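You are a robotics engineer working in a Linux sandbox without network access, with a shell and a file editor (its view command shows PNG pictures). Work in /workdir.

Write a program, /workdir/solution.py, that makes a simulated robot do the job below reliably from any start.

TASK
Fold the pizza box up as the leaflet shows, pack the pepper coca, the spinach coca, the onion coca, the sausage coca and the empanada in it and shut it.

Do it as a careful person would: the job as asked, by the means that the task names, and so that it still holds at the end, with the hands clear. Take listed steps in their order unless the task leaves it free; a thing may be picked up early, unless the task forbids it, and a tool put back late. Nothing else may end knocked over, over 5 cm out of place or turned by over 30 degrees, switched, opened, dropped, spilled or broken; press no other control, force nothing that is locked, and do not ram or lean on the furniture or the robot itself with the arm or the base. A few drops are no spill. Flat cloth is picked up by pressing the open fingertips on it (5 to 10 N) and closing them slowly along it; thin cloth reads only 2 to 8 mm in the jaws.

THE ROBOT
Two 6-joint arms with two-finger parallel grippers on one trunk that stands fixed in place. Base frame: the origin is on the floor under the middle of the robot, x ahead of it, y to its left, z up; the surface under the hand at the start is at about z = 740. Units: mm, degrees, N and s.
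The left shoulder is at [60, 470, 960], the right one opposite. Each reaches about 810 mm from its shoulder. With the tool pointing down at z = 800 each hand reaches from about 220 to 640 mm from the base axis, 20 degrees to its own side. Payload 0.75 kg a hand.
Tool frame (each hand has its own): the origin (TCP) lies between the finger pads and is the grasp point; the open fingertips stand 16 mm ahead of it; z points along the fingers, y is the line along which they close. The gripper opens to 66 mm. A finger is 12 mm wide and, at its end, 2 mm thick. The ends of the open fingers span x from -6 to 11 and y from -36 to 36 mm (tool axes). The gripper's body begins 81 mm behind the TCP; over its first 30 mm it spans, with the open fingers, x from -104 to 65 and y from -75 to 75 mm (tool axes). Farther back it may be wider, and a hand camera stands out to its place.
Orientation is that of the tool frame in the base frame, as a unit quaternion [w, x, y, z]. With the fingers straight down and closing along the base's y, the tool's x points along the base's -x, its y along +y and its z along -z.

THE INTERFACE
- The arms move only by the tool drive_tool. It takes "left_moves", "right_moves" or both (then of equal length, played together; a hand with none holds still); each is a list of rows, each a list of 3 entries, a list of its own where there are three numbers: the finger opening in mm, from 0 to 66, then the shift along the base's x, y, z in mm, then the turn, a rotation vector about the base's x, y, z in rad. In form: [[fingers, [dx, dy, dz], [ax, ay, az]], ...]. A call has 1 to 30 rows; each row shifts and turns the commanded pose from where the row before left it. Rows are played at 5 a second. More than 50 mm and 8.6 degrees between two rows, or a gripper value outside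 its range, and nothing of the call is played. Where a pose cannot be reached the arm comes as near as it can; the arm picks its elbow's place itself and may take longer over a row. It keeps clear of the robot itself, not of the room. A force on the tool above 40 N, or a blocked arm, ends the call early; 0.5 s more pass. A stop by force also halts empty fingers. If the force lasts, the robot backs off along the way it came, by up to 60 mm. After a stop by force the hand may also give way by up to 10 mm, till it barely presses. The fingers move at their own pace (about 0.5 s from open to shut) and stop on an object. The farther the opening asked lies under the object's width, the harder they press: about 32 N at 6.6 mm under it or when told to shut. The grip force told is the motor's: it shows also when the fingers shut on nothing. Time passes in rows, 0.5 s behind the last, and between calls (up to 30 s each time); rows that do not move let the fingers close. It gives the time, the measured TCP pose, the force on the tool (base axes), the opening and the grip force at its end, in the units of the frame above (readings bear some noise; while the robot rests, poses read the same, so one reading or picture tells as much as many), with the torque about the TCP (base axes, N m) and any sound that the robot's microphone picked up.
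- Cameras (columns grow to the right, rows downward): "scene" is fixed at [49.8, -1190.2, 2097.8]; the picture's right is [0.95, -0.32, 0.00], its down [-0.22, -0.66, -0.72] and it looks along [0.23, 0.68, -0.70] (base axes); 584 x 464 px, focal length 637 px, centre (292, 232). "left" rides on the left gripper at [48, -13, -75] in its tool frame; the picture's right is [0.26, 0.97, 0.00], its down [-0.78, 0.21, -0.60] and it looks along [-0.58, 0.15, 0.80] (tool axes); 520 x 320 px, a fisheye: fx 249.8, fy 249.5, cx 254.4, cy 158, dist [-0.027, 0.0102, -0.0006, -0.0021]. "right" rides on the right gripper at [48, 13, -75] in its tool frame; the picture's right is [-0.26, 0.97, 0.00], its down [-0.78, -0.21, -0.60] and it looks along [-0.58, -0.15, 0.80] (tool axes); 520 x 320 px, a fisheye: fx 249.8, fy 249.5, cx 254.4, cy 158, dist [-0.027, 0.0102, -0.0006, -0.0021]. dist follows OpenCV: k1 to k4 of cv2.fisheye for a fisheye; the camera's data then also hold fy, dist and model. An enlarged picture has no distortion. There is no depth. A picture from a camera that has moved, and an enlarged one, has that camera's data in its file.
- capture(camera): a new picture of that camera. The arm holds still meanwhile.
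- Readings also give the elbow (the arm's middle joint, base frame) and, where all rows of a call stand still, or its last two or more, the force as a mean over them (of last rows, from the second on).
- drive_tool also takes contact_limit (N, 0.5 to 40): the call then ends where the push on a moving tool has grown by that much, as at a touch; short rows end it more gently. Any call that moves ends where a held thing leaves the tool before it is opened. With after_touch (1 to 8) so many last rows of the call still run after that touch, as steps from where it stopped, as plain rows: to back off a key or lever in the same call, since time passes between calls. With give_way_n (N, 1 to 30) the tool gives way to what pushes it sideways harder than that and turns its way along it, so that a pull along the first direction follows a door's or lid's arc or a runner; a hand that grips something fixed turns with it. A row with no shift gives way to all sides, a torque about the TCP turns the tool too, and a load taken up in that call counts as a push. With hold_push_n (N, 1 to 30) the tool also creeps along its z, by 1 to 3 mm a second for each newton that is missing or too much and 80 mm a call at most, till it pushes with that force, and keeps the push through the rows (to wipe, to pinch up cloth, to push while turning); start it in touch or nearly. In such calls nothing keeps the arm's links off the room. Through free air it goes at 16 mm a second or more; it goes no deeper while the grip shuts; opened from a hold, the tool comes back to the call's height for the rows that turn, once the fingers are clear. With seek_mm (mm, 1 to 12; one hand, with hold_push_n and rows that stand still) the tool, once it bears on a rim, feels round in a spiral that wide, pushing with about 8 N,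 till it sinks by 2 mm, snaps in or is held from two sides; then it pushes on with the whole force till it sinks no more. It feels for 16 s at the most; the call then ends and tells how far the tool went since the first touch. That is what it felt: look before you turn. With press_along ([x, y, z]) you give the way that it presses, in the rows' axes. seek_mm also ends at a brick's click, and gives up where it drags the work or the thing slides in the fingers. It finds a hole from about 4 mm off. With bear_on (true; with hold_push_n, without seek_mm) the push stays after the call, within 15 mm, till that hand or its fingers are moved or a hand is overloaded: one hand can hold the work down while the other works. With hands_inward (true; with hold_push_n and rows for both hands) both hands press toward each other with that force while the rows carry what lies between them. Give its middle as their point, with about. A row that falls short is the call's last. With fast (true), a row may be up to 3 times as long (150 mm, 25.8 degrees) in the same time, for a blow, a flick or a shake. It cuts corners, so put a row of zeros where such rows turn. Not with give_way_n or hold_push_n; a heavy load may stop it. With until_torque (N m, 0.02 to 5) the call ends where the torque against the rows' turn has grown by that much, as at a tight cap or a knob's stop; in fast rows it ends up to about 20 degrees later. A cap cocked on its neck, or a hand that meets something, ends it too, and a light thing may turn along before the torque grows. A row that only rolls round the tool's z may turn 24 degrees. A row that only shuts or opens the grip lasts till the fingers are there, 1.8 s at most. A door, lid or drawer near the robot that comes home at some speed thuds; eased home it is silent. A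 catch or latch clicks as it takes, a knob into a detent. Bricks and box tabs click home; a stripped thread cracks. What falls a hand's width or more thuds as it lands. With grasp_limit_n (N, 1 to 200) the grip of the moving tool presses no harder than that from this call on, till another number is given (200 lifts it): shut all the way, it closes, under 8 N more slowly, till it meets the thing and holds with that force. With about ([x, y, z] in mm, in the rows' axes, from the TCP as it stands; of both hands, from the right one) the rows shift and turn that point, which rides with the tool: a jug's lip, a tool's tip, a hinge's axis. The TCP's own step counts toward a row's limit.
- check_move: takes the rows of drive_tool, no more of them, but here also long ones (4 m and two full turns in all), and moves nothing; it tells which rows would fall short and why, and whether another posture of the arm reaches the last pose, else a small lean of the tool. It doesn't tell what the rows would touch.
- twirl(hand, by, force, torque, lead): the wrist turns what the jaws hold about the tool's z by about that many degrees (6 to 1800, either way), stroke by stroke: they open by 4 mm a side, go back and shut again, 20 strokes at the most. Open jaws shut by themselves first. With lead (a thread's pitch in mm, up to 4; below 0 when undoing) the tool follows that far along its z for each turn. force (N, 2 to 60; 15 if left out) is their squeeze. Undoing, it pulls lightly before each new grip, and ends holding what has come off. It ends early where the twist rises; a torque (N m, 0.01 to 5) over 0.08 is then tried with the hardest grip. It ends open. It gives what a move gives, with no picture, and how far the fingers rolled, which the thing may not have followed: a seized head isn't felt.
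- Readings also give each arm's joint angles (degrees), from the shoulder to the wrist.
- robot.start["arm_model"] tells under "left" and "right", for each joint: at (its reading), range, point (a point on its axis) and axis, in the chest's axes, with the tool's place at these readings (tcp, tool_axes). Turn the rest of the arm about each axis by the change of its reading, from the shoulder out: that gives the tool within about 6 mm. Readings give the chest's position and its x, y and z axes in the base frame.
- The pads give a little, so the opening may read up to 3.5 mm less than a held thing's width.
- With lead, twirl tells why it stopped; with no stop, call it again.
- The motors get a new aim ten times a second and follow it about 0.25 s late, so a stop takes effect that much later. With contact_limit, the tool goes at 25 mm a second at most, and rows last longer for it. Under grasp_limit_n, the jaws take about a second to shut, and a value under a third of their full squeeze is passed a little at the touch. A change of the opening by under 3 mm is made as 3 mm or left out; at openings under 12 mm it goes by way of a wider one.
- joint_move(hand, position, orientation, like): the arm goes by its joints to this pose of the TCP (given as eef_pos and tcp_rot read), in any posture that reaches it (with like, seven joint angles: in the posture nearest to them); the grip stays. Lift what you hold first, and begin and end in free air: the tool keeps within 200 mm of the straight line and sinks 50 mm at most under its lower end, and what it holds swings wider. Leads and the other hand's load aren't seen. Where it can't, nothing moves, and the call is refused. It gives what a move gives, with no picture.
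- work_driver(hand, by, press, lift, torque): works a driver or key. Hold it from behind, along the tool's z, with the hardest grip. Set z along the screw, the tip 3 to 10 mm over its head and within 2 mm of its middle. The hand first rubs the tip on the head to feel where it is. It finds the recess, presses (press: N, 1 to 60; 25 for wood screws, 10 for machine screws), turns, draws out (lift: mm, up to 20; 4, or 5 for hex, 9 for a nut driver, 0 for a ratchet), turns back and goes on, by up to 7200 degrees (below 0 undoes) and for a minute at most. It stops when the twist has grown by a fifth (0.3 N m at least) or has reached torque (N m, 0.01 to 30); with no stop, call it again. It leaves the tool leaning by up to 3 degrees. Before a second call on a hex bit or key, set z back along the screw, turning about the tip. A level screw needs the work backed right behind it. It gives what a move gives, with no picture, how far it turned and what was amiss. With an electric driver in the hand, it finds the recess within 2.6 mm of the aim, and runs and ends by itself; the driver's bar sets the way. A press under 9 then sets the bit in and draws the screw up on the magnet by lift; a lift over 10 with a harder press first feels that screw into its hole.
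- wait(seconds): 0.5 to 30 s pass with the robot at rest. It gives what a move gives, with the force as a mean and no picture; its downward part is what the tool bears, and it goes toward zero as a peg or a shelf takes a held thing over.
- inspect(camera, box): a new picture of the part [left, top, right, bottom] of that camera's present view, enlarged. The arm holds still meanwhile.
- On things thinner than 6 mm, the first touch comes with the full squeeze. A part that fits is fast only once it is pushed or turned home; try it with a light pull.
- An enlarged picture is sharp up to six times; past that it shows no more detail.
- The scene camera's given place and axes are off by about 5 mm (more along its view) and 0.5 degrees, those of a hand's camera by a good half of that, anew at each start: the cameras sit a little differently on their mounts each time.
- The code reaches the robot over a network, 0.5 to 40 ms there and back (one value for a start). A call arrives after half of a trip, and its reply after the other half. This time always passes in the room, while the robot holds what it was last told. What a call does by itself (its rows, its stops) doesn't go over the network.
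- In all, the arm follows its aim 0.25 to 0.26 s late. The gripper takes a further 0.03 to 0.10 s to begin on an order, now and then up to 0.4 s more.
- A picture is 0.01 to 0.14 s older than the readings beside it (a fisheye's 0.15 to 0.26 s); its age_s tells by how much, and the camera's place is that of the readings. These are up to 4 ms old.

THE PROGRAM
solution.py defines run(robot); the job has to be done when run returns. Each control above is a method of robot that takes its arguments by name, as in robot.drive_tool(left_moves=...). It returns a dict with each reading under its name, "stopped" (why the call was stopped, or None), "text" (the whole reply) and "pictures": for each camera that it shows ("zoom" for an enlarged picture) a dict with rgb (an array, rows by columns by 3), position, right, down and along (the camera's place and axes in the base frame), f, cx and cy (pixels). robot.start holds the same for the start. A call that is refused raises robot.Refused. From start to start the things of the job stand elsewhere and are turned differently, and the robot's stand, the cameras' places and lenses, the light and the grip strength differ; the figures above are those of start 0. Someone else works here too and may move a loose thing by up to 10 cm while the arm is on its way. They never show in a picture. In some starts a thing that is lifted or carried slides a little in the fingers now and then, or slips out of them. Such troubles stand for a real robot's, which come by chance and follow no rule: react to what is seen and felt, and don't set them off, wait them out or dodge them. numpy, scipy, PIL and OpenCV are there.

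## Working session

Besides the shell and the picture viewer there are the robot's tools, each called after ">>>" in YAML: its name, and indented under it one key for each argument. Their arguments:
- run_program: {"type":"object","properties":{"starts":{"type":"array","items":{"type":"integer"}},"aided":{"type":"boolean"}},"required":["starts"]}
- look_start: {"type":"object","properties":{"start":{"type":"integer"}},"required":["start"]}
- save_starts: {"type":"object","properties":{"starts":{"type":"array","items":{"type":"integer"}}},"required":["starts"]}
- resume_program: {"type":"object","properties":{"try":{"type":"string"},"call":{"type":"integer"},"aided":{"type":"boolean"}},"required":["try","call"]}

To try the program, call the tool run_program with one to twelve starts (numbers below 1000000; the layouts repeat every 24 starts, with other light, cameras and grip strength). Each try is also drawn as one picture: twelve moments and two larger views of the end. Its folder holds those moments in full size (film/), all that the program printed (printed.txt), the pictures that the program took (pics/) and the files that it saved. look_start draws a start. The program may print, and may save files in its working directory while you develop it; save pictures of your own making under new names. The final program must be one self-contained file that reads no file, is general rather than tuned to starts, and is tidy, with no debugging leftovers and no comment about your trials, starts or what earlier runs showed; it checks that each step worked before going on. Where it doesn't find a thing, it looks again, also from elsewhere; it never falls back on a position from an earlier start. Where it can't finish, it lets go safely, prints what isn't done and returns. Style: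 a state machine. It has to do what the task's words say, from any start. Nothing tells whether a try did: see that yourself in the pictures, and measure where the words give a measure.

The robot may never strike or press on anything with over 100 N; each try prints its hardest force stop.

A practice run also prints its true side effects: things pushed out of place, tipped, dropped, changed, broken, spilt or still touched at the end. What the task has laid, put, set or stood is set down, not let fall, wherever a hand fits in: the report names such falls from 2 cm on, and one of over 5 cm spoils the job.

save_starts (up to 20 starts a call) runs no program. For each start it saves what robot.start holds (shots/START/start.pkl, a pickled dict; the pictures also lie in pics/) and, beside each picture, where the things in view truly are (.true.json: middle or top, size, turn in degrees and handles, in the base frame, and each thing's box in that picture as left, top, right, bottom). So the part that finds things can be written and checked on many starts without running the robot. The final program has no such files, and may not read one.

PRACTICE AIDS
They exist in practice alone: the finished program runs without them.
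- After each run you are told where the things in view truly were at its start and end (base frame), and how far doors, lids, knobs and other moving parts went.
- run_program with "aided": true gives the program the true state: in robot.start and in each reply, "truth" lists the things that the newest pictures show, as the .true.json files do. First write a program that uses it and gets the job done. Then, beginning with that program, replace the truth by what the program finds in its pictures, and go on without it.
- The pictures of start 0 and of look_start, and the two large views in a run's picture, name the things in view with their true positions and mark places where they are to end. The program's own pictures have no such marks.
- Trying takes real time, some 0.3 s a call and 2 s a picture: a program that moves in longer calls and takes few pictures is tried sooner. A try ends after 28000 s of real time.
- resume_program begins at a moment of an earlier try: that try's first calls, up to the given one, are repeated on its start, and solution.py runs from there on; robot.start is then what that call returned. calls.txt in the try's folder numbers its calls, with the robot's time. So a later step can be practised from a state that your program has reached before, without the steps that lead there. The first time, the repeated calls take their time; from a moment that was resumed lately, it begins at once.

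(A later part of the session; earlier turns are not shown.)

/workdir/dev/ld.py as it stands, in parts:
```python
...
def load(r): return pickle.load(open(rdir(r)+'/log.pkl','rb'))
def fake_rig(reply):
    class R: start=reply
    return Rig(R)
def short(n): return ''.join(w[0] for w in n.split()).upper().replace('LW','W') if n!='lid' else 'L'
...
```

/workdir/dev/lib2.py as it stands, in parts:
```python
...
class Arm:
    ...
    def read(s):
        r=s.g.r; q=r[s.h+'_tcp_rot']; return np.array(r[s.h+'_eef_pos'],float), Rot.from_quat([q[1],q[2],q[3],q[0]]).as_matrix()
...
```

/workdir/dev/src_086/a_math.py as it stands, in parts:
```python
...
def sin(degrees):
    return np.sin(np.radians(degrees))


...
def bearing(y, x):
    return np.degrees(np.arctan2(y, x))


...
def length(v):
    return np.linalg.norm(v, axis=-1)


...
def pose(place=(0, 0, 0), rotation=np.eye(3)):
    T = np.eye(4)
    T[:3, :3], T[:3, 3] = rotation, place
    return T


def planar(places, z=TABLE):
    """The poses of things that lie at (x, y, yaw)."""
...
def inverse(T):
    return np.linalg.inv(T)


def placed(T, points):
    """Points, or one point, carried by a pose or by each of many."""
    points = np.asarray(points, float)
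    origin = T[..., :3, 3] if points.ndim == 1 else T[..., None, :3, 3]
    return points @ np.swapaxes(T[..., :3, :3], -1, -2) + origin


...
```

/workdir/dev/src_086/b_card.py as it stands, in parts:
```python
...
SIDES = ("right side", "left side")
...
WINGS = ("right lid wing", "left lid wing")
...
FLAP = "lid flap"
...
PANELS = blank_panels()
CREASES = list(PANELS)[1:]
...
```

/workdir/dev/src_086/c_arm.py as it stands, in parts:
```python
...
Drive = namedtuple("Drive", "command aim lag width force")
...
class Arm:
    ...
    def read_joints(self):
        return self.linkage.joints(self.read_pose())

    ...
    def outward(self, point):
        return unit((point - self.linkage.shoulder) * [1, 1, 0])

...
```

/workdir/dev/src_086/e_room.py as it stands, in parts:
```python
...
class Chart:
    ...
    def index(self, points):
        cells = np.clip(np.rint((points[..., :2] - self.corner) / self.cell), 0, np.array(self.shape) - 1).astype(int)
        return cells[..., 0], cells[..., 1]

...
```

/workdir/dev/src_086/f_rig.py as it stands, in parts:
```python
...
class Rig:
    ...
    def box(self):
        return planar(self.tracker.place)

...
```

```bash
cd /workdir; cat dev/q4.py; cat dev/refit.py; cat dev/ld.py; python3 dev/tr.py 086_start36 222 237 RS,LS,LFE,RFE | cut -c1-190; python3 - <<'EOF'
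exec(open('/workdir/dev/ld.py').read())
L,K=load('086_start36')
for k in K:
    if 225<k['n']<300: print(k['n'],k['arm'],k['ok'],k['where'], [ (short(n),round(k['x'][39+i]),round(k['sd'][39+i],1)) for i,n in enumerate(CREASES) if n in('left front ear','left side')])
EOF
```

```text
exec(open('/workdir/dev/ld.py').read())
ims=[]; want=list(map(int,sys.argv[2:]))
for k,p in pictures(sys.argv[1]):
    if k['n'] in want:
        tr=tracker_at(k['x']); ims.append(overlay(p,tr,1)); A=k['truth'][1]
        print(k['n'],k['ok'],k['where'],' '.join(f"{short(n)}={v:.0f}~{s:.0f}({A.get(n,0):.0f})" for (n,v),s in zip(tr.angles.items(),k['sd'][39:]) if abs(v-A.get(n,0))>2 or s>2))
mont(ims,2)
"refit logged looks with the present code: python3 dev/refit.py run n n n"
exec(open('/workdir/dev/ld.py').read())
ims=[]; want=list(map(int,sys.argv[2:])); done=set()
for k,p in pictures(sys.argv[1]):
    if k['n'] in want and k['n'] not in done:
        done.add(k['n']); tr=tracker_at(k['x0'],k['P0']); tr.guesses=k['g0']; A=k['truth'][1]; fits=[]
        run0=BoxFit.run
        def run(s): run0(s); fits.append(f"{s.matched}/{s.expected}")
        BoxFit.run=run; ok=tr.fit_box(p); BoxFit.run=run0; ims.append(overlay(p,tr,1))
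        print(k['n'],ok,fits,len(tr.guesses),k['where'][-14:],wrapped(tr.place-k['truth'][0][:3]),' '.join(f"{short(n)}={v:.0f}~{tr.doubts[n]:.0f}({A.get(n,0):.0f})" for n,v in tr.angles.items() if n in('back wall','lid',FLAP) or abs(v-A.get(n,0))>3 and 'ear' not in n))
mont(ims,2)
import pickle,glob,json,sys,time
exec(''.join(open(f).read() for f in sorted(glob.glob('/workdir/src/*.py'))))
np.set_printoptions(precision=1,suppress=True,linewidth=200)
def rdir(r): return f'/workdir/runs/{r}' if glob.glob(f'/workdir/runs/{r}') else sorted(glob.glob(f'/workdir/runs/{r}*'))[-1] if not r.startswith('/') else r
def load(r): return pickle.load(open(rdir(r)+'/log.pkl','rb'))
def fake_rig(reply):
    class R: start=reply
    return Rig(R)
def short(n): return ''.join(w[0] for w in n.split()).upper().replace('LW','W') if n!='lid' else 'L'
def picfiles(r): return sorted(glob.glob(rdir(r)+'/pics/*.png'))
def picdata(f):
    d=json.load(open(f[:-4]+'.json')); d=d.get('camera',d) if isinstance(d.get('camera'),dict) else d; d['rgb']=cv2.imread(f)[...,::-1].copy(); return d
def pictures(r):
    "all looks of a run as (record, Picture); also the pictures that were not fitted, by file"
    L,K=load(r); rig=fake_rig(pickle.load(open('/workdir/shots/0/start.pkl','rb'))); out=[]
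    F=[(f,np.array(json.load(open(f[:-4]+'.json'))['position'])) for f in picfiles(r)]
    for k in K:
        arm=rig.arms[k['arm']=='right']; pos=(arm.linkage.pose(k['joints'])@k['mount'])[:3,3]
        c=[f for f,p in F if length(p-pos)<.06 and k['arm'] in f[-10:]]
        if not c: continue
        f=min(c,key=lambda f:abs(int(f.split('/')[-1].split('_')[0])-k['n']*1.2)); p=Picture(picdata(f),arm); p.joints,p.mount=k['joints'],k['mount']; p.clear=np.unpackbits(k['clear']).reshape(p.clear.shape); p.file=f; out.append((k,p))
    return out
def overlay(p,tr,scale=1):
    im=p.rgb[...,::-1].copy(); im[p.clear==0]//=2; cam=inverse(planar(tr.place))@tr.camera(p); im=cv2.resize(im,None,fx=scale,fy=scale,interpolation=cv2.INTER_CUBIC)
    pts,ac,ix=SOLID.edges(tr.angles,cam[:3,3],p.pixel); px=p.project(placed(inverse(cam),pts)); e,f=p.find_edges(unit(pts-cam[:3,3])@cam[:3,:3],ac@cam[:3,:3],2)
    for q,ok,s in zip(px,f&(abs(e)<1.1),p.shows(px)):
        if s: cv2.circle(im,tuple(np.rint(((q+.5)*scale-.5)*16).astype(int)),12,(0,255,0) if ok else (0,0,255),-1,cv2.LINE_AA,4)
    return im
def tracker_at(x,P=None):
    t=Tracker(); t.x=x.copy()
    if P is not None: t.P=P.copy()
    return t
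def mont(ims,cols,f='/workdir/view/m.png'):
    ims=list(ims); ims+=[ims[0]*0]*(-len(ims)%cols); cv2.imwrite(f,np.vstack([np.hstack(ims[i:i+cols]) for i in range(0,len(ims),cols)]))
def captures(r,first=0):
    "(log entry, Picture, camera, rig) for each capture of a run"
    L,K=load(r); rig=fake_rig(pickle.load(open('/workdir/shots/0/start.pkl','rb'))); F=[f for f in picfiles(r) if not f.split('/')[-1].startswith('000')]
    C=[l for l in L if l['what']=='capture']; F=F[-len(C):]; i=0; foods={}
    for l in L:
        if 'left_eef_pos' in l['r']: rig.reply=l['r']
        if l['what']!='capture': continue
        f=F[i]; i+=1
        if l['n']<first: continue
        rig.tracker.x=l['x'].copy(); arm=rig.arms['right' in f[-10:]]; p=Picture(picdata(f),arm); p.file=f; cam=rig.tracker.camera(p)
        p.hide(cam,hand_parts(arm.pose,arm.width)[:2]); yield l,p,cam,rig
225 take:1530 t631 box 362 -58 -157 RS=94 LS=96 |r [3 173 4] miss[-1 1 0] ff[0 0 -20] F[-2 0 25] w66 G0
228 hover:1494 t637 box 362 -58 -157 LFE=-42 LS=96 |l [-123 -118 66] miss[0 0 0] ff[0 0 0] F[0 2 1] w30 G0
229 t638 box 362 -58 -157 LFE=-42 LS=96 |l [-124 -118 40] miss[-1 0 0] ff[0 0 0] F[0 0 2] w30 G0
230 t639 box 362 -58 -157 LFE=-44 LS=96 |l [-124 -118 40] miss[-1 0 1] ff[0 0 0] F[0 1 6] w2 G28
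231 t646 box 360 -59 -157 LFE=83 LS=92
232 t650 box 371 -85 -156 LFE=94 LS=93 |l [-61 -62 35] miss[1 -4 -2] ff[0 0 0] F[0 -1 -1] w14 G27
233 let_go:2443 t651 box 371 -85 -156 LFE=88 LS=92 |l [-61 -62 35] miss[0 -3 -2] ff[0 0 0] F[2 -4 1] w28 G0 |r [-5 196 4] miss[1 2 -1] ff[0 0 0] F[2 2 3] w66 G0
234 let_go:2444 t652 box 372 -92 -156 LFE=52 LS=91 |r [-8 186 59] miss[0 0 0] ff[0 0 0] F[-1 0 -3] w66 G0
227 left True look:1288<sight [('LS', 96, np.float64(0.3)), ('LFE', -43, np.float64(0.4))]
237 right True look:1288<inspect<recover [('LS', 91, np.float64(0.6)), ('LFE', 96, np.float64(0.9))]
243 right True look:1288<sight [('LS', 92, np.float64(0.6)), ('LFE', 96, np.float64(0.9))]
254 right True look:1288<inspect<perform [('LS', 91, np.float64(0.5)), ('LFE', 96, np.float64(0.9))]
259 right True look:1288<sight [('LS', 91, np.float64(0.4)), ('LFE', 96, np.float64(0.9))]
270 right True look:1288<inspect<perform [('LS', 91, np.float64(0.8)), ('LFE', 96, np.float64(0.9))]
273 right True look:1288<sight<take [('LS', 91, np.float64(0.7)), ('LFE', 96, np.float64(0.9))]
281 right True look:1288<inspect<perform [('LS', 91, np.float64(0.6)), ('LFE', 96, np.float64(0.9))]
283 right True look:1288<sight<take [('LS', 91, np.float64(0.6)), ('LFE', 96, np.float64(0.9))]
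292 right True look:1288<inspect<move_box [('LS', 91, np.float64(0.5)), ('LFE', 96, np.float64(0.9))]
294 right True look:1288<sight<take [('LS', 91, np.float64(0.5)), ('LFE', 96, np.float64(0.9))]
299 left True look:1288<sight<raise_wall [('LS', 91, np.float64(0.5)), ('LFE', 96, np.float64(0.9))]
```

```bash
cd /workdir; python3 dev/q4.py 086_start36 237 243 270 299; python3 - <<'EOF'
exec(open('/workdir/dev/ld.py').read())
L,K=load('086_start36')
for l in L:
    if 230<=l['n']<=233: print(l['n'],l['r'].get('stopped'),l['r']['left_joint angles'],l['r']['left_contact_force'],l['r']['left_eef_pos'], l['r']['right_eef_pos'],l['r']['right_joint angles'], [k for k in l['r'] if 'out' in k])
EOF
```

```text
237 True look:1288<inspect<recover RFE=91~1(94) LFE=96~1(52)
243 True look:1288<sight RFE=91~1(94) LFE=96~1(52)
270 True look:1288<inspect<perform RS=90~1(92) LFE=96~1(52)
299 True look:1288<sight<raise_wall LFE=96~1(52)
230 None [49.6, 45.6, 0.0, 71.1, -11.7, 61.7, -62.5] [0.7, -0.5, 6.3] [431.1, 88.1, 795.9] [427.1, -213.2, 758.8] [37.6, 39.2, 0.0, 92.1, -7.4, 52.8, 139.4] ["left joints allow a turn about the tool's z of"]
231 None [55.6, 46.1, 0.0, 70.8, -9.2, 61.5, 69.3] [0.1, 8.3, 3.8] [383.5, 46.7, 791.7] [426.6, -212.7, 758.8] [37.7, 39.2, 0.0, 92.1, -7.3, 52.8, 139.3] ["left joints allow a turn about the tool's z of"]
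232 stopped in row 18 (left hand): the arm was blocked; the commanded pose is now the measured one [56.8, 56.0, 0.0, 51.4, -9.8, 74.3, 122.0] [0.1, 0.9, -1.1] [395.7, 17.0, 791.4] [440.0, -235.0, 759.2] [34.7, 39.1, 0.0, 92.3, -8.2, 53.0, 139.2] ["left joints allow a turn about the tool's z of"]
233 None [56.7, 56.0, 0.0, 51.4, -9.6, 74.6, 123.9] [-2.9, 3.1, 0.9] [395.4, 17.6, 791.5] [440.0, -234.9, 759.3] [34.7, 39.1, 0.0, 92.3, -8.2, 53.0, 139.3] ["left joints allow a turn about the tool's z of", "right joints allow a turn about the tool's z of"]
```

View /workdir/view/m.png

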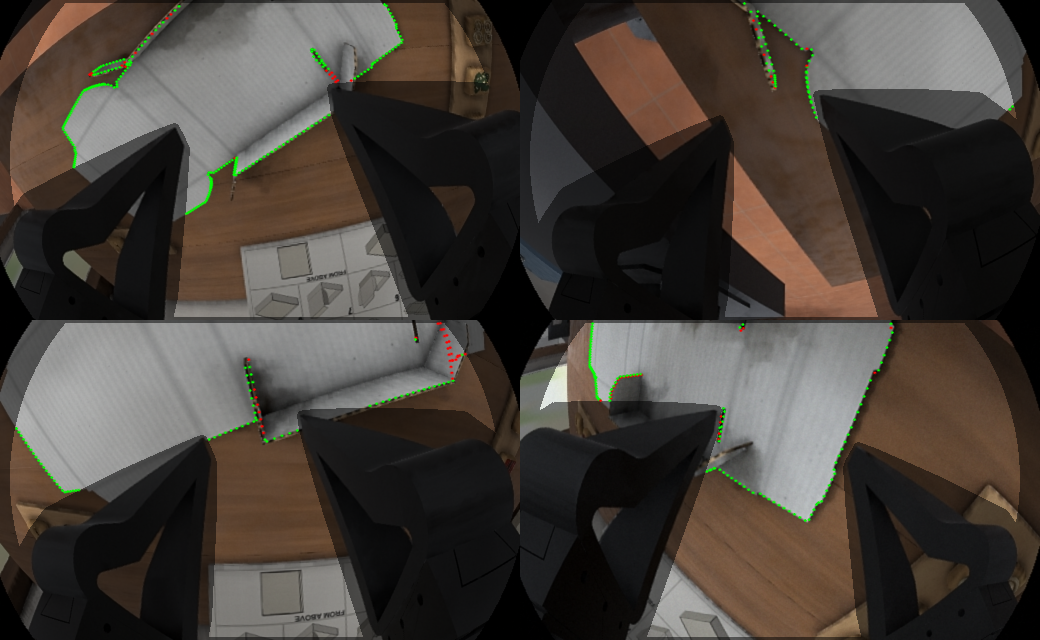

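```bash
cd /workdir; grep -H "STOP" runs/08[0-9]*/say.txt | grep -v "row [0-9]* (\(left\|right\)): ;" | sed 's/runs\///; s/say.txt://' | cut -c1-90 | awk '{$2=$2};1' | tail -40; sed -n '/fold_wings/,$p' runs/086_start46/say.txt | cut -c1-150;  sed -n '/fold_wings/,$p' runs/086_start44/say.txt | cut -c1-150
```

```text
085_start15/38 STOP call:1174 row 2 (left): at 40 N (the readi
085_start15/56 STOP call:1174 row 2 (left): at 40 N (the readi
085_start2/43 STOP call:1174 row 1 (left): at 40 N (the readi
085_start22/63 STOP call:1174 row 2 (left): at 40 N (the readi
085_start22/98 STOP call:1174 row 2 (right): at 40 N (the read
085_start22/171 STOP call:1174<bend_over row 5 (left): at 40 N (the readi
085_start22/196 STOP call:1174<bend_over row 4 (left): at 40 N (the readi
085_start23/160 STOP call:1174 row 18 (left): the arm was blocke
085_start7/110 STOP call:1174 row 2 (right): at 44 N (the read
085_start9/516 STOP call:1174 row 2 (right): at 41 N (the read
086_start26/323 STOP roll:1995 row 2 (left): the held thing left
086_start27/65 STOP row 1 (left): at 40 N (the readi
086_start27/99 STOP row 2 (left): at 40 N (the readi
086_start27/114 STOP row 2 (left): at 40 N (the readi
086_start27/432 STOP row 2 (right): at 42 N (the read
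086_start27/473 STOP row 2 (right): at 40 N (the read
086_start31/49 STOP row 1 (left): at 40 N (the readi
086_start31/69 STOP row 2 (left): at 40 N (the readi
086_start31/218 STOP row 17 (left): the arm was blocke
086_start32/290 STOP roll:1995 row 2 (left): the held thing left
086_start32/460 STOP row 1 (right): at 40 N (the read
086_start36/232 STOP row 18 (left): the arm was blocke
086_start36/397 STOP roll:1995 row 21 (left): the held thing lef
086_start37/37 STOP row 1 (left): at 40 N (the readi
086_start37/52 STOP row 2 (left): at 40 N (the readi
086_start41/354 STOP row 2 (right): at 42 N (the read
086_start43/44 STOP row 2 (right): at 40 N (the read
086_start43/449 STOP row 2 (right): at 40 N (the read
086_start44/378 STOP row 1 (right): at 40 N (the read
086_start44/401 STOP row 1 (right): at 40 N (the read
086_start44/422 STOP row 2 (right): at 40 N (the read
086_start44/493 STOP row 2 (right): at 40 N (the read
086_start44/545 STOP row 2 (right): at 40 N (the read
086_start46/233 STOP row 17 (left): the arm was blocke
086_start46/328 STOP raise_wall:1970 row 4 (left): at 40 N (the readi
086_start46/385 STOP roll:1995 row 30 (left): the held thing lef
086_start46/386 STOP roll:1995 row 3 (left): the held thing left
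086_start46/456 STOP row 2 (right): at 40 N (the read
086_start46/526 STOP row 2 (right): at 40 N (the read
086_start46/551 STOP row 1 (right): at 40 N (the read
400 lock_front>fold_wings 356 36 194 WT=84~2(80) err[-7  2  2]
420 fold_wings>fold_wings 359 35 193 WT=84~2(80) RW=10
432 fold_wings>fold_wings 398 57 179 WT=84~2(80) err[-4  2  1]
447 fold_wings>fold_wings 394 57 177 WT=83~2(80) LW=3(1) err[-4  2  1]
456 STOP   row 2 (right):  at 40 N (the read
470 recover>fold_wings 392 59 175 WT=83~3(80) LW=1
485 fold_wings>fold_wings 387 60 172  err[-3  2  1]
501 fold_wings>fold_wings 382 60 170  err[-4  2  1]
517 fold_wings>fold_wings 380 61 168  err[-4  2  1]
526 STOP   row 2 (right):  at 40 N (the read
540 recover>fold_wings 379 61 167 
551 STOP   row 1 (right):  at 40 N (the read
565 recover>fold_wings 375 63 165  err[-2  3  1]
580 fold_wings>fold_wings 372 64 163 LW=3(1) err[-3  2  1]
595 fold_wings>fold_wings 370 64 161  err[-3  1  1]
610 fold_wings>fold_wings 369 66 159  err[-4  2  2]
610 STUCK lifting the left lid wing did not work in 10 tries
611 give_up>None 369 66 159  err[-4  2  2]
611 end 23:01 real 1818s cpu 47s sim 1426s
325 lock_front>fold_wings 362 143 187 WT=84~2(81)
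346 fold_wings>fold_wings 359 141 189 RW=6(11)
368 fold_wings>fold_wings 358 142 189 RW=14(18)
378 STOP   row 1 (right):  at 40 N (the read
390 recover>fold_wings 355 139 188 RW=14(18) LW=2
401 STOP   row 1 (right):  at 40 N (the read
413 recover>fold_wings 349 138 185 RW=15(18)
422 STOP   row 2 (right):  at 40 N (the read
430 recover>fold_wings 345 137 184 WT=86(81) IW=102(98) RW=15(18)
446 fold_wings>fold_wings 339 136 182 WT=86(81) LW=3(1)
464 fold_wings>fold_wings 336 137 180 WT=85(81)
481 fold_wings>fold_wings 332 135 178 WT=85(81)
493 STOP   row 2 (right):  at 40 N (the read
500 recover>fold_wings 325 138 175 WT=85~2(81) IW=102~2(98)
519 fold_wings>fold_wings 322 139 173 WT=85~2(81) IW=102~2(98) LW=3(1)
535 fold_wings>fold_wings 319 140 172 WT=84~2(81)
545 STOP   row 2 (right):  at 40 N (the read
551 recover>fold_wings 317 140 170 WT=84~2(81)
551 STUCK lifting the left lid wing did not work in 10 tries
554 give_up>None 317 140 170 WT=84~2(81) IW=103~2(98)
554 end 22:58 real 1726s cpu 37s sim 1342s
```

```bash
cd /workdir; python3 dev/tr.py 086_start46 400 420 LW,RW,L,BW | cut -c1-150; python3 dev/tr.py 086_start46 432 485 LW,RW,L,BW | cut -c1-150;  python3 dev/tr.py 086_start44 368 378 LW,RW,L,BW | cut -c1-150; python3 dev/tr.py 086_start44 430 446 LW,RW,L,BW | cut -c1-150
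```

```text
404 hover:1494 t1092 box 363 34 -168 BW=0 L=-0 RW=0 |r [111 245 11] miss[0 0 0] ff[0 0 0] F[-2 0 3] w66 G0
405 t1094 box 363 34 -168 BW=0 L=-0 RW=0 |r [111 245 2] miss[-1 -1 -1] ff[0 0 -12] F[4 3 22] w66 G0
406 t1095 box 362 34 -168 BW=-0 L=0 RW=0 |r [114 245 2] miss[-6 -2 1] ff[-2 0 -20] F[9 0 30] w59 G7
407 t1096 box 362 34 -168 BW=-0 L=0 RW=0 |r [114 245 2] miss[-6 -1 1] ff[-2 0 -19] F[10 1 26] w59 G6
408 t1097 box 361 33 -168 BW=-0 L=0 RW=3 |r [114 245 3] miss[-2 -2 1] ff[-2 0 -21] F[5 -2 18] w55 G13
409 t1099 box 362 34 -168 BW=-0 L=0 RW=7 |r [114 245 5] miss[-1 -2 2] ff[-2 0 -30] F[4 -3 23] w50 G13
410 t1100 box 362 34 -168 BW=-0 L=0 RW=11 |r [116 245 6] miss[-2 -3 2] ff[-2 0 -34] F[8 -4 30] w44 G16
411 t1101 box 362 34 -168 BW=-0 L=0 RW=14 |r [117 246 7] miss[-2 -3 2] ff[-2 0 -33] F[9 -4 30] w41 G23
412 t1102 box 362 34 -168 BW=-0 L=0 RW=19 |r [117 246 9] miss[0 -4 2] ff[-2 0 -29] F[11 -4 30] w40 G33
413 t1103 box 362 34 -168 BW=-0 L=0 RW=23 |r [116 245 11] miss[0 -3 1] ff[-2 0 -25] F[11 -2 30] w40 G33
414 t1104 box 362 34 -168 BW=-0 L=0 RW=29 |r [116 246 13] miss[-1 -3 1] ff[-2 0 -21] F[12 -2 29] w39 G30
415 t1105 box 362 34 -168 BW=-0 L=0 RW=35 |r [114 245 15] miss[0 -3 0] ff[-2 0 -17] F[10 -2 26] w39 G30
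416 t1106 box 362 33 -168 BW=-0 L=0 RW=12 |r [114 247 15] miss[-1 -2 1] ff[0 0 -4] F[4 2 6] w39 G0
417 t1109 box 362 34 -168 BW=-0 L=0 RW=12
435 hover:1494 t1143 box 402 55 178 LW=0 BW=0 L=-0 |r [-108 244 11] miss[0 0 0] ff[0 0 0] F[-2 -1 1] w66 G0
436 t1146 box 402 55 178 LW=0 BW=0 L=-0 |r [-109 244 2] miss[-1 -1 0] ff[0 0 -12] F[9 3 17] w65 G0
437 t1147 box 401 55 178 LW=1 BW=-0 L=0 |r [-108 246 2] miss[-1 -3 0] ff[2 0 -20] F[-9 -5 14] w59 G7
438 t1148 box 401 55 178 LW=2 BW=-0 L=0 |r [-108 246 2] miss[-1 -3 0] ff[2 0 -31] F[-14 -10 25] w59 G7
439 t1149 box 401 55 178 LW=5 BW=-0 L=0 |r [-107 246 3] miss[0 -3 0] ff[2 0 -31] F[-15 -9 24] w58 G22
440 t1151 box 400 55 177 LW=10 BW=-1 L=0 |r [-107 247 5] miss[-1 -4 0] ff[2 0 -32] F[-14 -7 23] w54 G13
441 t1152 box 399 55 177 LW=12 BW=-0 L=0 |r [-106 249 7] miss[-1 -6 1] ff[2 0 -34] F[-16 -7 25] w48 G16
442 t1153 box 399 55 176 LW=1 BW=-0 L=0 |r [-102 250 7] miss[-3 -7 2] ff[2 0 -33] F[-13 -4 26] w36 G0
443 t1154 box 398 55 176 LW=1 BW=-0 L=0 |r [-102 249 8] miss[0 0 0] ff[0 0 -4] F[-6 -4 1] w38 G0
444 t1157 box 398 55 176 LW=1 BW=-0 L=0 |r [-110 245 71] miss[0 0 0] ff[0 0 0] F[9 5 0] w66 G0
450 hover:1494 t1168 box 398 55 176 LW=1 BW=-0 L=0 |r [-108 244 12] miss[0 0 0] ff[0 0 0] F[-1 0 4] w66 G0
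451 t1170 box 398 55 176 LW=-0 BW=-0 L=0 |r [-110 245 2] miss[0 -1 0] ff[0 0 -12] F[6 2 19] w65 G0
452 t1172 box 398 55 176 LW=1 BW=-0 L=0 |r [-110 246 2] miss[1 -2 0] ff[2 0 -20] F[-9 -7 15] w59 G10
453 t1174 box 398 55 176 LW=2 BW=-0 L=0 |r [-109 246 2] miss[1 -3 0] ff[2 0 -30] F[-11 -9 24] w59 G9
454 t1175 box 397 55 176 LW=5 BW=-0 L=0 |r [-109 247 3] miss[0 -4 0] ff[2 0 -32] F[-11 -7 27] w54 G8
455 t1176 box 396 56 175 LW=9 BW=-0 L=0 |r [-109 248 5] miss[0 -5 1] ff[2 0 -32] F[-11 -6 28] w48 G9
456 t1177 box 395 57 174 LW=2 BW=-0 L=0 |r [-110 248 5] miss[3 -2 -1] ff[0 0 0] F[1 2 -2] w38 G0
457 let_go:2443 t1178 box 395 57 174 LW=0 BW=-0 L=0 |r [-110 250 6] miss[3 -3 -1] ff[0 0 0] F[2 2 1] w37 G0
458 let_go:2444 t1180 box 395 57 174 LW=0 BW=-0 L=0 |r [-105 254 60] miss[0 0 0] ff[0 0 0] F[-2 -1 -4] w37 G0
473 hover:1494 t1206 box 395 57 174 LW=0 BW=-0 L=0 RW=12 |r [-110 231 13] miss[0 0 0] ff[0 0 0] F[0 0 2] w66 G0
474 t1208 box 395 57 174 LW=-0 BW=-0 L=0 RW=12 |r [-108 233 2] miss[-2 -2 0] ff[0 0 -12] F[6 2 19] w65 G0
475 t1210 box 394 57 174 LW=0 BW=-0 L=0 RW=12 |r [-107 235 2] miss[-1 -4 0] ff[2 0 -20] F[-11 -6 16] w60 G13
476 t1211 box 394 57 174 LW=1 BW=-0 L=0 RW=12 |r [-107 235 2] miss[-1 -4 0] ff[2 0 -27] F[-12 -8 22] w60 G13
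477 t1212 box 393 57 173 LW=5 BW=-0 L=0 RW=12 |r [-107 235 3] miss[0 -5 0] ff[2 0 -28] F[-13 -8 22] w55 G7
478 t1214 box 393 58 173 LW=9 BW=-0 L=0 RW=12 |r [-106 237 5] miss[-1 -6 1] ff[2 0 -29] F[-13 -7 23] w50 G13
479 t1216 box 392 58 172 LW=11 BW=-0 L=0 RW=12 |r [-106 237 6] miss[0 -7 1] ff[2 0 -29] F[-14 -6 22] w43 G14
480 t1217 box 392 59 171 LW=0 BW=-1 L=0 RW=12 |r [-102 238 7] miss[-4 -8 2] ff[2 0 -30] F[-11 -3 24] w31 G0
481 t1218 box 390 58 171 LW=0 BW=-0 L=0 RW=12 |r [-100 239 7] miss[-2 -1 0] ff[0 0 -4] F[-4 -2 1] w32 G0
482 t1221 box 390 58 171 LW=0 BW=-0 L=0 RW=12 |r [-106 233 69] miss[0 0 0] ff[0 0 0] F[7 4 0] w66 G0
371 hover:1494 t1042 box 359 141 -171 BW=0 RW=18 L=-0 LW=-0 |r [-107 247 5] miss[0 0 0] ff[0 0 0] F[-11 -5 4] w65 G0
372 hover:1496 t1043 box 359 141 -171 BW=0 RW=18 L=-0 LW=-0 |r [-110 244 15] miss[0 0 0] ff[0 0 0] F[10 7 0] w66 G0
373 t1045 box 359 141 -171 BW=-0 RW=18 L=0 LW=0 |r [-112 243 2] miss[2 0 -1] ff[0 0 -12] F[-11 -7 14] w66 G0
374 t1047 box 358 140 -171 BW=-0 RW=18 L=0 LW=1 |r [-109 245 3] miss[1 -1 -1] ff[2 0 -20] F[-4 -4 13] w60 G9
375 t1048 box 358 139 -171 BW=-0 RW=18 L=0 LW=2 |r [-108 246 3] miss[0 -2 -1] ff[2 0 -32] F[-1 -4 24] w60 G9
376 t1050 box 357 139 -172 BW=-0 RW=18 L=0 LW=6 |r [-109 246 4] miss[0 -3 0] ff[2 0 -34] F[-17 -12 26] w55 G8
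377 t1051 box 356 138 -172 BW=-0 RW=18 L=0 LW=10 |r [-107 248 5] miss[-1 -5 0] ff[2 0 -30] F[-14 -8 21] w53 G20
378 t1052 box 355 139 -173 BW=-0 RW=18 L=0 LW=1 |r [-107 248 7] miss[9 6 -10] ff[0 0 0] F[10 5 2] w45 G0
433 hover:1494 t1141 box 345 137 -176 BW=-0 RW=18 L=0 LW=1 |r [-109 231 11] miss[0 0 0] ff[0 0 0] F[-3 0 2] w66 G0
434 t1143 box 345 137 -176 BW=-0 RW=18 L=0 LW=1 |r [-109 232 2] miss[-1 -1 0] ff[0 0 -12] F[11 5 17] w65 G0
435 t1145 box 344 136 -176 BW=-0 RW=18 L=0 LW=1 |r [-107 233 2] miss[-1 -2 -1] ff[2 0 -20] F[-6 -5 15] w60 G8
436 t1146 box 344 136 -176 BW=-0 RW=18 L=0 LW=2 |r [-107 233 2] miss[-1 -2 -1] ff[2 0 -25] F[-9 -8 22] w60 G9
437 t1147 box 343 136 -177 BW=-0 RW=18 L=0 LW=5 |r [-108 234 3] miss[0 -3 0] ff[2 0 -23] F[-13 -8 19] w55 G6
438 t1149 box 342 136 -177 BW=-0 RW=18 L=0 LW=8 |r [-107 235 5] miss[-1 -4 0] ff[2 0 -21] F[-11 -7 16] w50 G11
439 t1150 box 341 137 -178 BW=-0 RW=18 L=0 LW=1 |r [-105 235 6] miss[-2 -5 1] ff[2 0 -23] F[-10 -5 18] w38 G0
440 t1151 box 341 137 -178 BW=-0 RW=18 L=0 LW=1 |r [-105 235 7] miss[0 0 -1] ff[0 0 -4] F[-8 -6 3] w39 G0
441 t1153 box 340 136 -178 BW=-0 RW=18 L=0 LW=1 |r [-108 233 70] miss[0 0 0] ff[0 0 0] F[10 7 0] w66 G0
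```

```bash
cd /workdir; ls runs | sed 's/_start.*//' | uniq -c | tail -30 | tr '\n' ' '; cat > dev/q12.py <<'EOF'
"all pries: python3 dev/q12.py glob"
exec(open('/workdir/dev/ld.py').read())
import glob
rig=fake_rig(pickle.load(open('/workdir/shots/0/start.pkl','rb'))); R=[]
for g in sys.argv[1:]:
  for d in sorted(glob.glob('/workdir/runs/'+g+'*')):
    try: L,K=load(d.split('/')[-1])
    except Exception as e: continue
    for i,l in enumerate(L):
        dr=l.get('drive',{})
        if len(dr)!=1 or l['truth'][0] is None: continue
        (an,D),=dr.items(); D=Drive(*D)
        if abs(D.force[2]+12)>.01 or D.width!=66 or i+2>=len(L): continue
        arm=rig.arms[an=='right']; rig.reply=l['r']; rig.tracker.x=l['x']; T=inverse(rig.box)@arm.pose; p=T[:3,3]
        name=FLAP if p[1]>300 else (WINGS if p[1]>150 else SIDES)[int(p[0]<0)]
        j=i+1; mx=0; st=False; last=l['truth'][1].get(name,0); a0=last
        while j<len(L) and L[j]['what']=='drive_tool' and j<i+16:
            mx=max(mx,L[j]['truth'][1].get(name,0)); st|=bool(L[j]['r'].get('stopped')); last=L[j]['truth'][1].get(name,0); j+=1
        q=arm.read_joints(); out=rig.box[:3,:3]@PANELS[name].out; rad=arm.outward(arm.pose[:3,3]); tan=np.cross(Z,rad)
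        z=arm.pose[:3,2]; reach=length((arm.pose[:3,3]-arm.linkage.shoulder)[:2])
        R.append(dict(run=d.split('/')[-1],n=l['n'],name=short(name),arm=an[0],out=bearing(out@tan,out@rad),lr=np.degrees(z@rad),lt=np.degrees(z@tan),reach=reach,a0=a0,mx=mx,last=last,st=st,q=q))
pickle.dump(R,open('/tmp/pries.pkl','wb'))
for r in sorted(R,key=lambda r:(r['name'] in('RS','LS'),r['arm'],round(r['out']/30))):
    if r['name'] not in('RS','LS'): print(f"{r['run'][1:3]}/{r['run'][9:]}:{r['n']} {r['name']} {r['arm']} out{r['out']:.0f} lean{r['lr']:.0f},{r['lt']:.0f} R{r['reach']:.0f} >{r['mx']:.0f}"+' STOP'*r['st'])
EOF
python3 dev/q12.py 085 086 | paste - - | column -t -s$'\t'
```

```text
      1 057       1 058       1 059       1 060       1 061       1 062       1 063       1 064       1 065       1 066       1 067       1 068       1 069       1 070       1 071       1 072       1 073       1 074       1 075       1 076       1 077       1 078       1 079       6 080       1 081       4 082       6 083      12 084      12 085      12 086 bash: column: command not found
```

```bash
cd /workdir; python3 dev/q12.py 084 085 086 | paste - - -
```

```text
84/14:418 LW l out-109 lean7,1 R470 >32	84/14:440 LW l out-112 lean7,1 R472 >47	86/38:371 LW l out-108 lean6,1 R464 >35
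84/14:293 RW l out42 lean3,-5 R590 >9 STOP	84/14:309 RW l out44 lean2,-5 R593 >12	84/14:327 RW l out45 lean3,-5 R575 >12
86/38:310 RW l out38 lean6,-9 R615 >9	86/38:327 RW l out38 lean2,-6 R591 >22	86/38:348 RW l out43 lean2,-5 R579 >39
84/14:345 RW l out47 lean3,-5 R564 >11	84/14:364 RW l out52 lean3,-5 R581 >16	84/14:385 RW l out55 lean4,-4 R570 >33
84/14:548 LF l out141 lean6,3 R440 >0 STOP	84/14:567 LF l out141 lean6,3 R442 >35	86/38:442 LF l out146 lean6,3 R435 >40
84/0:443 LF r out-143 lean5,-3 R437 >12 STOP	84/0:460 LF r out-143 lean6,-3 R444 >35	85/9:510 LF r out-150 lean-1,6 R412 >13 STOP
85/9:536 LF r out-149 lean6,-3 R424 >38	86/26:479 LF r out-135 lean-2,6 R401 >35	86/32:457 LF r out-139 lean-2,6 R388 >1 STOP
86/32:481 LF r out-139 lean-2,6 R391 >34	86/41:486 LF r out-151 lean5,-4 R427 >36	84/21:586 LF r out-120 lean7,-1 R398 >38
84/4:232 LF r out-123 lean7,-1 R356 >39	85/10:445 LF r out-132 lean6,-3 R456 >32 STOP	85/6:498 LF r out-131 lean6,-2 R450 >39
86/27:606 LF r out-123 lean6,-1 R403 >38	86/31:543 LF r out-125 lean6,-1 R408 >38	86/43:577 LF r out-127 lean6,-1 R437 >36
84/0:311 LW r out-47 lean2,5 R576 >32	84/3:152 LW r out-46 lean3,6 R425 >36	85/9:402 LW r out-45 lean2,5 R579 >17
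85/9:422 LW r out-52 lean4,5 R555 >35	86/27:492 LW r out-47 lean3,5 R495 >34	86/32:375 LW r out-52 lean3,6 R478 >33
86/44:487 LW r out-47 lean2,5 R537 >13 STOP	86/44:506 LW r out-52 lean3,5 R521 >8	86/44:523 LW r out-51 lean3,5 R475 >9
86/44:540 LW r out-53 lean3,5 R468 >9 STOP	86/46:522 LW r out-46 lean3,5 R459 >4 STOP	86/46:545 LW r out-51 lean4,5 R480 >10 STOP
86/46:570 LW r out-54 lean4,5 R469 >8	86/46:584 LW r out-52 lean4,5 R423 >11	86/46:599 LW r out-56 lean3,5 R408 >10
84/21:419 LW r out-30 lean1,6 R492 >21	84/3:80 LW r out-30 lean1,6 R492 >11 STOP	84/3:95 LW r out-38 lean2,6 R497 >8 STOP
84/3:109 LW r out-38 lean2,6 R473 >9 STOP	84/3:123 LW r out-41 lean2,6 R462 >12 STOP	84/3:138 LW r out-43 lean3,6 R437 >7
84/4:49 LW r out-35 lean1,6 R491 >12	84/4:64 LW r out-37 lean2,6 R479 >18	84/4:83 LW r out-39 lean2,6 R450 >38
85/10:318 LW r out-42 lean3,6 R575 >20	85/10:339 LW r out-45 lean3,5 R561 >38	85/6:364 LW r out-37 lean2,6 R588 >20
85/6:384 LW r out-40 lean2,5 R584 >29	86/26:377 LW r out-32 lean1,7 R518 >11	86/26:392 LW r out-37 lean1,6 R500 >32
86/27:451 LW r out-38 lean2,6 R514 >10	86/27:467 LW r out-42 lean3,6 R497 >12 STOP	86/31:470 LW r out-35 lean2,5 R523 >24
86/32:343 LW r out-39 lean3,6 R506 >12	86/32:359 LW r out-44 lean2,6 R487 >10	86/41:373 LW r out-40 lean2,5 R514 >10
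86/41:389 LW r out-43 lean2,5 R504 >33	86/43:489 LW r out-31 lean1,6 R575 >11	86/43:504 LW r out-35 lean1,6 R557 >33
86/44:373 LW r out-32 lean1,5 R593 >10 STOP	86/44:395 LW r out-35 lean2,6 R590 >12 STOP	86/44:418 LW r out-37 lean2,5 R575 >5 STOP
86/44:434 LW r out-39 lean1,5 R564 >8	86/44:452 LW r out-39 lean1,5 R534 >8	86/44:469 LW r out-42 lean2,5 R525 >8
86/46:436 LW r out-33 lean1,5 R528 >12	86/46:451 LW r out-35 lean1,5 R516 >9 STOP	86/46:474 LW r out-39 lean1,5 R511 >11
86/46:490 LW r out-43 lean3,5 R500 >11	86/46:506 LW r out-43 lean3,5 R469 >10	84/0:288 RW r out111 lean6,-0 R458 >32
84/21:364 RW r out127 lean6,1 R319 >12	84/21:382 RW r out128 lean-3,-6 R315 >14	84/21:398 RW r out127 lean6,2 R316 >38
84/3:44 RW r out127 lean6,1 R318 >6 STOP	84/3:61 RW r out128 lean6,2 R318 >36	84/4:30 RW r out127 lean6,2 R302 >36
85/10:271 RW r out113 lean6,-0 R440 >24	85/10:296 RW r out116 lean7,1 R438 >43	85/6:323 RW r out119 lean6,1 R444 >24
85/6:344 RW r out122 lean7,1 R443 >36	85/9:361 RW r out110 lean7,-0 R454 >33	85/9:382 RW r out113 lean7,-0 R455 >45
86/26:356 RW r out127 lean6,2 R346 >37	86/27:421 RW r out119 lean7,1 R366 >34 STOP	86/31:449 RW r out122 lean7,1 R367 >38
86/32:322 RW r out118 lean6,1 R357 >36	86/41:329 RW r out115 lean6,0 R374 >33	86/41:349 RW r out116 lean6,1 R370 >19 STOP
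86/43:442 RW r out129 lean6,2 R376 >16 STOP	86/43:469 RW r out132 lean6,2 R384 >38	86/44:330 RW r out130 lean6,1 R420 >33
86/44:352 RW r out131 lean6,2 R421 >45	86/46:405 RW r out148 lean5,3 R345 >35	
```

```bash
cd /workdir; cat > dev/q13.py <<'EOF'
"pry in the true box frame: python3 dev/q13.py run:n ..."
exec(open('/workdir/dev/ld.py').read())
rig=fake_rig(pickle.load(open('/workdir/shots/0/start.pkl','rb')))
for a in sys.argv[1:]:
    run,n=a.split(':'); L,K=load(run); i=[l['n'] for l in L].index(int(n)); l=L[i]; (an,D),=l['drive'].items(); arm=rig.arms[an=='right']
    rig.reply=l['r']; rig.tracker.x=l['x']; p=(inverse(rig.box)@arm.pose)[:3,3]; name=FLAP if p[1]>300 else (WINGS if p[1]>150 else SIDES)[int(p[0]<0)]
    P=PANELS[name]; out=P.out; ax=np.cross(out,Z); b0=planar(l['truth'][0][:3]); fix=inverse(rig.box)@b0; print('==',a,short(name)); first=None
    for l in L[i:i+11]:
        if l['what']!='drive_tool' or an not in l.get('drive',{}): break
        rig.reply=l['r']; arm.drive=Drive(*l['drive'][an]); B=rig.box@inverse(b0)@planar(l['truth'][0][:3]); T=inverse(B)@arm.pose; s=np.sign(T[:3,1]@out); w=arm.width
        f=lambda y:(placed(T,[7.5,y,16])-P.crease)@np.c_[out,ax,Z]
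        o,n_=f(s*w/2),f(-s*w/2); first=first if first is not None else o[1]; ang=l['truth'][1][name]; span=42 if name not in SIDES else 51.2
        mv=(placed(inverse(rig.box)@B,P.crease)-P.crease)@np.c_[out,ax]; R=np.c_[out,ax,Z].T@rig.box[:3,:3].T
        print(f"{l['n']} a{ang:.0f} w{w:.0f} G{l['r'][an+'_grip_force']:.0f} outer {o[0]:.1f} {o[1]-first:.1f} below top {span*sin(ang)+3-o[2]:.1f} inner {n_[0]:.1f} {n_[1]-first:.1f} {n_[2]:.1f} boxmv {mv[0]:.1f} {mv[1]:.1f} yaw {bearing(T[:3,1]@ax*s,T[:3,1]@out*s):.1f} ff{-arm.drive.force[2]:.0f} F{(R@arm.felt).round().astype(int)}")
        if ang<2 and l['n']>int(n)+4: break
EOF
python3 dev/q13.py 086_start46:436 086_start44:434 086_start41:373 086_start41:389 086_start32:375 086_start46:405
```

```text
== 086_start46:436 LW
436 a0 w65 G0 outer 43.7 0.0 below top 3.4 inner -21.1 -6.0 2.9 boxmv -0.0 -0.0 yaw 5.3 ff12 F[-9  3 17]
437 a1 w59 G7 outer 40.4 1.0 below top 3.5 inner -18.2 -4.1 2.6 boxmv -1.0 0.0 yaw 5.0 ff20 F[ 9 -5 14]
438 a2 w59 G7 outer 40.4 1.2 below top 3.5 inner -18.2 -3.9 2.6 boxmv -1.0 0.0 yaw 5.0 ff31 F[ 14 -10  25]
439 a5 w58 G22 outer 40.1 1.2 below top 3.5 inner -18.1 -4.0 2.6 boxmv -1.0 0.0 yaw 5.1 ff31 F[15 -9 24]
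440 a10 w54 G13 outer 42.5 -0.2 below top 3.6 inner -11.0 -3.8 2.8 boxmv -6.3 1.7 yaw 3.9 ff32 F[14 -7 23]
441 a12 w48 G16 outer 39.5 0.8 below top 2.3 inner -7.6 -2.5 2.7 boxmv -7.3 1.8 yaw 4.1 ff34 F[16 -7 25]
442 a1 w36 G0 outer 34.2 -0.3 below top -6.0 inner -1.1 -3.2 2.8 boxmv -11.6 3.3 yaw 4.8 ff33 F[13 -4 26]
== 086_start44:434 LW
434 a1 w65 G0 outer 43.4 0.0 below top 3.5 inner -21.2 -6.4 2.7 boxmv 0.0 -0.0 yaw 5.7 ff12 F[-11   5  17]
435 a1 w60 G8 outer 40.8 -0.4 below top 3.0 inner -18.7 -6.0 2.7 boxmv -1.1 0.9 yaw 5.4 ff20 F[ 6 -5 15]
436 a2 w60 G9 outer 40.8 -0.2 below top 3.1 inner -18.7 -5.9 2.6 boxmv -1.1 0.9 yaw 5.5 ff25 F[ 9 -8 22]
437 a5 w55 G6 outer 43.8 -2.2 below top 3.2 inner -11.0 -6.1 2.5 boxmv -6.4 2.5 yaw 4.1 ff23 F[13 -8 19]
438 a8 w50 G11 outer 41.2 -1.3 below top 2.2 inner -8.1 -4.9 2.7 boxmv -7.4 2.4 yaw 4.2 ff21 F[11 -7 16]
439 a1 w38 G0 outer 38.5 -2.1 below top -4.4 inner 0.6 -4.5 2.7 boxmv -12.6 3.0 yaw 3.6 ff23 F[10 -5 18]
== 086_start41:373 LW
373 a0 w65 G0 outer 45.8 0.0 below top 2.9 inner -18.9 -7.1 3.3 boxmv -0.0 0.0 yaw 6.3 ff12 F[-4  2 19]
374 a0 w59 G10 outer 41.8 -1.1 below top 2.6 inner -16.8 -6.6 3.1 boxmv 0.1 1.0 yaw 5.4 ff20 F[11 -6 13]
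375 a0 w59 G8 outer 41.2 -0.7 below top 2.7 inner -17.1 -6.3 2.9 boxmv 0.1 1.0 yaw 5.6 ff31 F[14 -9 24]
376 a3 w58 G22 outer 40.9 -0.6 below top 2.6 inner -17.1 -6.2 3.0 boxmv 0.1 1.0 yaw 5.5 ff32 F[13 -8 24]
377 a8 w53 G13 outer 43.2 -1.9 below top 2.3 inner -9.6 -6.1 3.1 boxmv -5.3 1.8 yaw 4.6 ff33 F[15 -7 26]
378 a10 w47 G16 outer 41.1 -1.6 below top 1.8 inner -5.4 -5.4 3.2 boxmv -8.7 2.2 yaw 4.7 ff32 F[13 -7 24]
379 a1 w34 G0 outer 31.1 0.0 below top -5.3 inner -2.0 -3.8 3.2 boxmv -9.9 1.4 yaw 6.6 ff34 F[12 -5 26]
== 086_start41:389 LW
389 a1 w66 G0 outer 46.2 0.0 below top 3.5 inner -18.9 -5.8 3.0 boxmv 0.0 0.0 yaw 5.1 ff12 F[-3  2 16]
390 a1 w58 G6 outer 44.6 -2.6 below top 3.3 inner -12.9 -6.5 3.2 boxmv -4.1 2.6 yaw 3.9 ff20 F[11 -7 12]
391 a1 w58 G6 outer 43.9 -2.2 below top 3.4 inner -13.6 -6.2 2.9 boxmv -4.1 2.6 yaw 4.0 ff32 F[10 -8 21]
392 a4 w53 G8 outer 44.2 -2.8 below top 3.4 inner -8.5 -6.0 2.9 boxmv -9.4 4.4 yaw 3.6 ff34 F[13 -9 25]
393 a9 w50 G19 outer 40.4 -0.9 below top 3.3 inner -9.6 -4.6 3.1 boxmv -8.4 4.2 yaw 4.2 ff34 F[11 -6 25]
394 a10 w44 G13 outer 40.0 -1.4 below top 1.6 inner -3.1 -4.2 2.9 boxmv -13.0 4.7 yaw 3.7 ff34 F[14 -6 26]
395 a13 w38 G20 outer 43.6 -4.3 below top 1.3 inner 6.3 -6.2 3.8 boxmv -22.5 6.1 yaw 2.8 ff33 F[12 -5 28]
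396 a18 w38 G34 outer 41.7 -4.6 below top 1.1 inner 5.3 -6.4 4.5 boxmv -22.5 6.1 yaw 2.8 ff30 F[13 -5 26]
397 a22 w38 G32 outer 39.9 -4.6 below top 1.3 inner 4.6 -6.4 4.6 boxmv -24.2 5.8 yaw 2.9 ff27 F[ 9 -3 26]
398 a28 w38 G32 outer 37.6 -4.6 below top 1.5 inner 3.6 -6.4 4.8 boxmv -24.2 5.8 yaw 3.1 ff27 F[11 -3 24]
399 a33 w38 G32 outer 35.0 -4.4 below top 1.8 inner 2.7 -6.2 4.9 boxmv -25.9 5.4 yaw 3.3 ff27 F[11 -3 27]
== 086_start32:375 LW
375 a0 w65 G0 outer 46.1 0.0 below top 1.0 inner -18.5 -7.2 5.5 boxmv 0.0 -0.0 yaw 6.3 ff12 F[-2  1 23]
376 a0 w57 G4 outer 42.9 0.4 below top 0.7 inner -14.0 -4.6 4.9 boxmv 0.0 -0.0 yaw 5.0 ff20 F[ 8 -7 11]
377 a0 w57 G3 outer 42.8 0.5 below top 0.8 inner -13.8 -4.5 4.5 boxmv 0.0 -0.0 yaw 5.1 ff32 F[10 -8 22]
378 a2 w56 G20 outer 40.5 1.5 below top 1.1 inner -15.3 -3.7 4.1 boxmv 0.9 -0.3 yaw 5.3 ff34 F[11 -8 26]
379 a7 w51 G12 outer 40.3 1.7 below top 0.8 inner -10.8 -3.0 4.6 boxmv -2.7 0.1 yaw 5.3 ff34 F[11 -8 26]
380 a10 w46 G16 outer 39.7 2.0 below top 1.0 inner -5.8 -2.1 4.2 boxmv -6.4 0.4 yaw 5.2 ff34 F[12 -8 25]
381 a13 w41 G19 outer 39.3 1.1 below top 0.6 inner -0.6 -2.7 4.5 boxmv -9.8 1.5 yaw 5.3 ff34 F[12 -7 26]
382 a18 w39 G33 outer 38.2 1.7 below top 0.7 inner 0.5 -2.3 4.9 boxmv -11.7 1.1 yaw 6.0 ff32 F[10 -5 28]
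383 a23 w39 G33 outer 36.7 2.0 below top 0.8 inner 0.0 -2.1 5.0 boxmv -11.7 1.1 yaw 6.3 ff29 F[10 -4 26]
384 a28 w37 G29 outer 34.9 2.0 below top 0.8 inner 1.2 -1.8 6.1 boxmv -13.6 0.5 yaw 6.5 ff29 F[ 8 -2 28]
385 a33 w37 G29 outer 31.5 3.6 below top 1.1 inner -0.6 -0.3 6.1 boxmv -14.5 -0.5 yaw 6.9 ff27 F[ 6  0 24]
== 086_start46:405 RW
405 a0 w66 G0 outer 45.8 0.0 below top 3.0 inner -19.6 6.8 3.8 boxmv -0.0 -0.0 yaw -5.9 ff12 F[ 4 -3 22]
406 a0 w59 G7 outer 44.4 0.0 below top 3.1 inner -14.1 6.2 2.8 boxmv 1.0 0.2 yaw -6.0 ff20 F[ 9  0 30]
407 a0 w59 G6 outer 44.4 0.1 below top 3.1 inner -14.0 6.2 2.9 boxmv 1.0 0.2 yaw -6.0 ff19 F[10 -1 26]
408 a3 w55 G13 outer 41.4 0.9 below top 2.8 inner -13.7 6.9 2.8 boxmv 2.2 -0.6 yaw -6.3 ff21 F[ 5  2 18]
409 a7 w50 G13 outer 40.1 -0.3 below top 2.2 inner -9.2 5.7 2.9 boxmv 1.0 0.2 yaw -6.9 ff30 F[ 4  3 23]
410 a11 w44 G16 outer 39.2 -0.3 below top 2.4 inner -4.4 5.6 2.6 boxmv 1.0 0.2 yaw -7.7 ff34 F[ 8  4 30]
411 a14 w41 G23 outer 38.4 -0.5 below top 2.3 inner -1.0 5.1 2.9 boxmv 1.0 0.2 yaw -8.2 ff33 F[ 9  4 30]
412 a19 w40 G33 outer 37.4 -0.8 below top 2.3 inner -1.0 5.0 3.0 boxmv 1.0 0.2 yaw -8.5 ff29 F[11  4 30]
413 a23 w40 G33 outer 36.3 -0.3 below top 2.1 inner -1.2 5.4 3.4 boxmv 1.0 0.2 yaw -8.7 ff25 F[11  2 30]
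414 a29 w39 G30 outer 34.6 -0.3 below top 2.3 inner -0.2 5.1 4.1 boxmv 1.0 0.2 yaw -8.8 ff21 F[12  2 29]
415 a35 w39 G30 outer 31.8 -0.3 below top 2.1 inner -0.8 5.2 4.4 boxmv 1.0 0.2 yaw -9.4 ff17 F[10  2 26]
```

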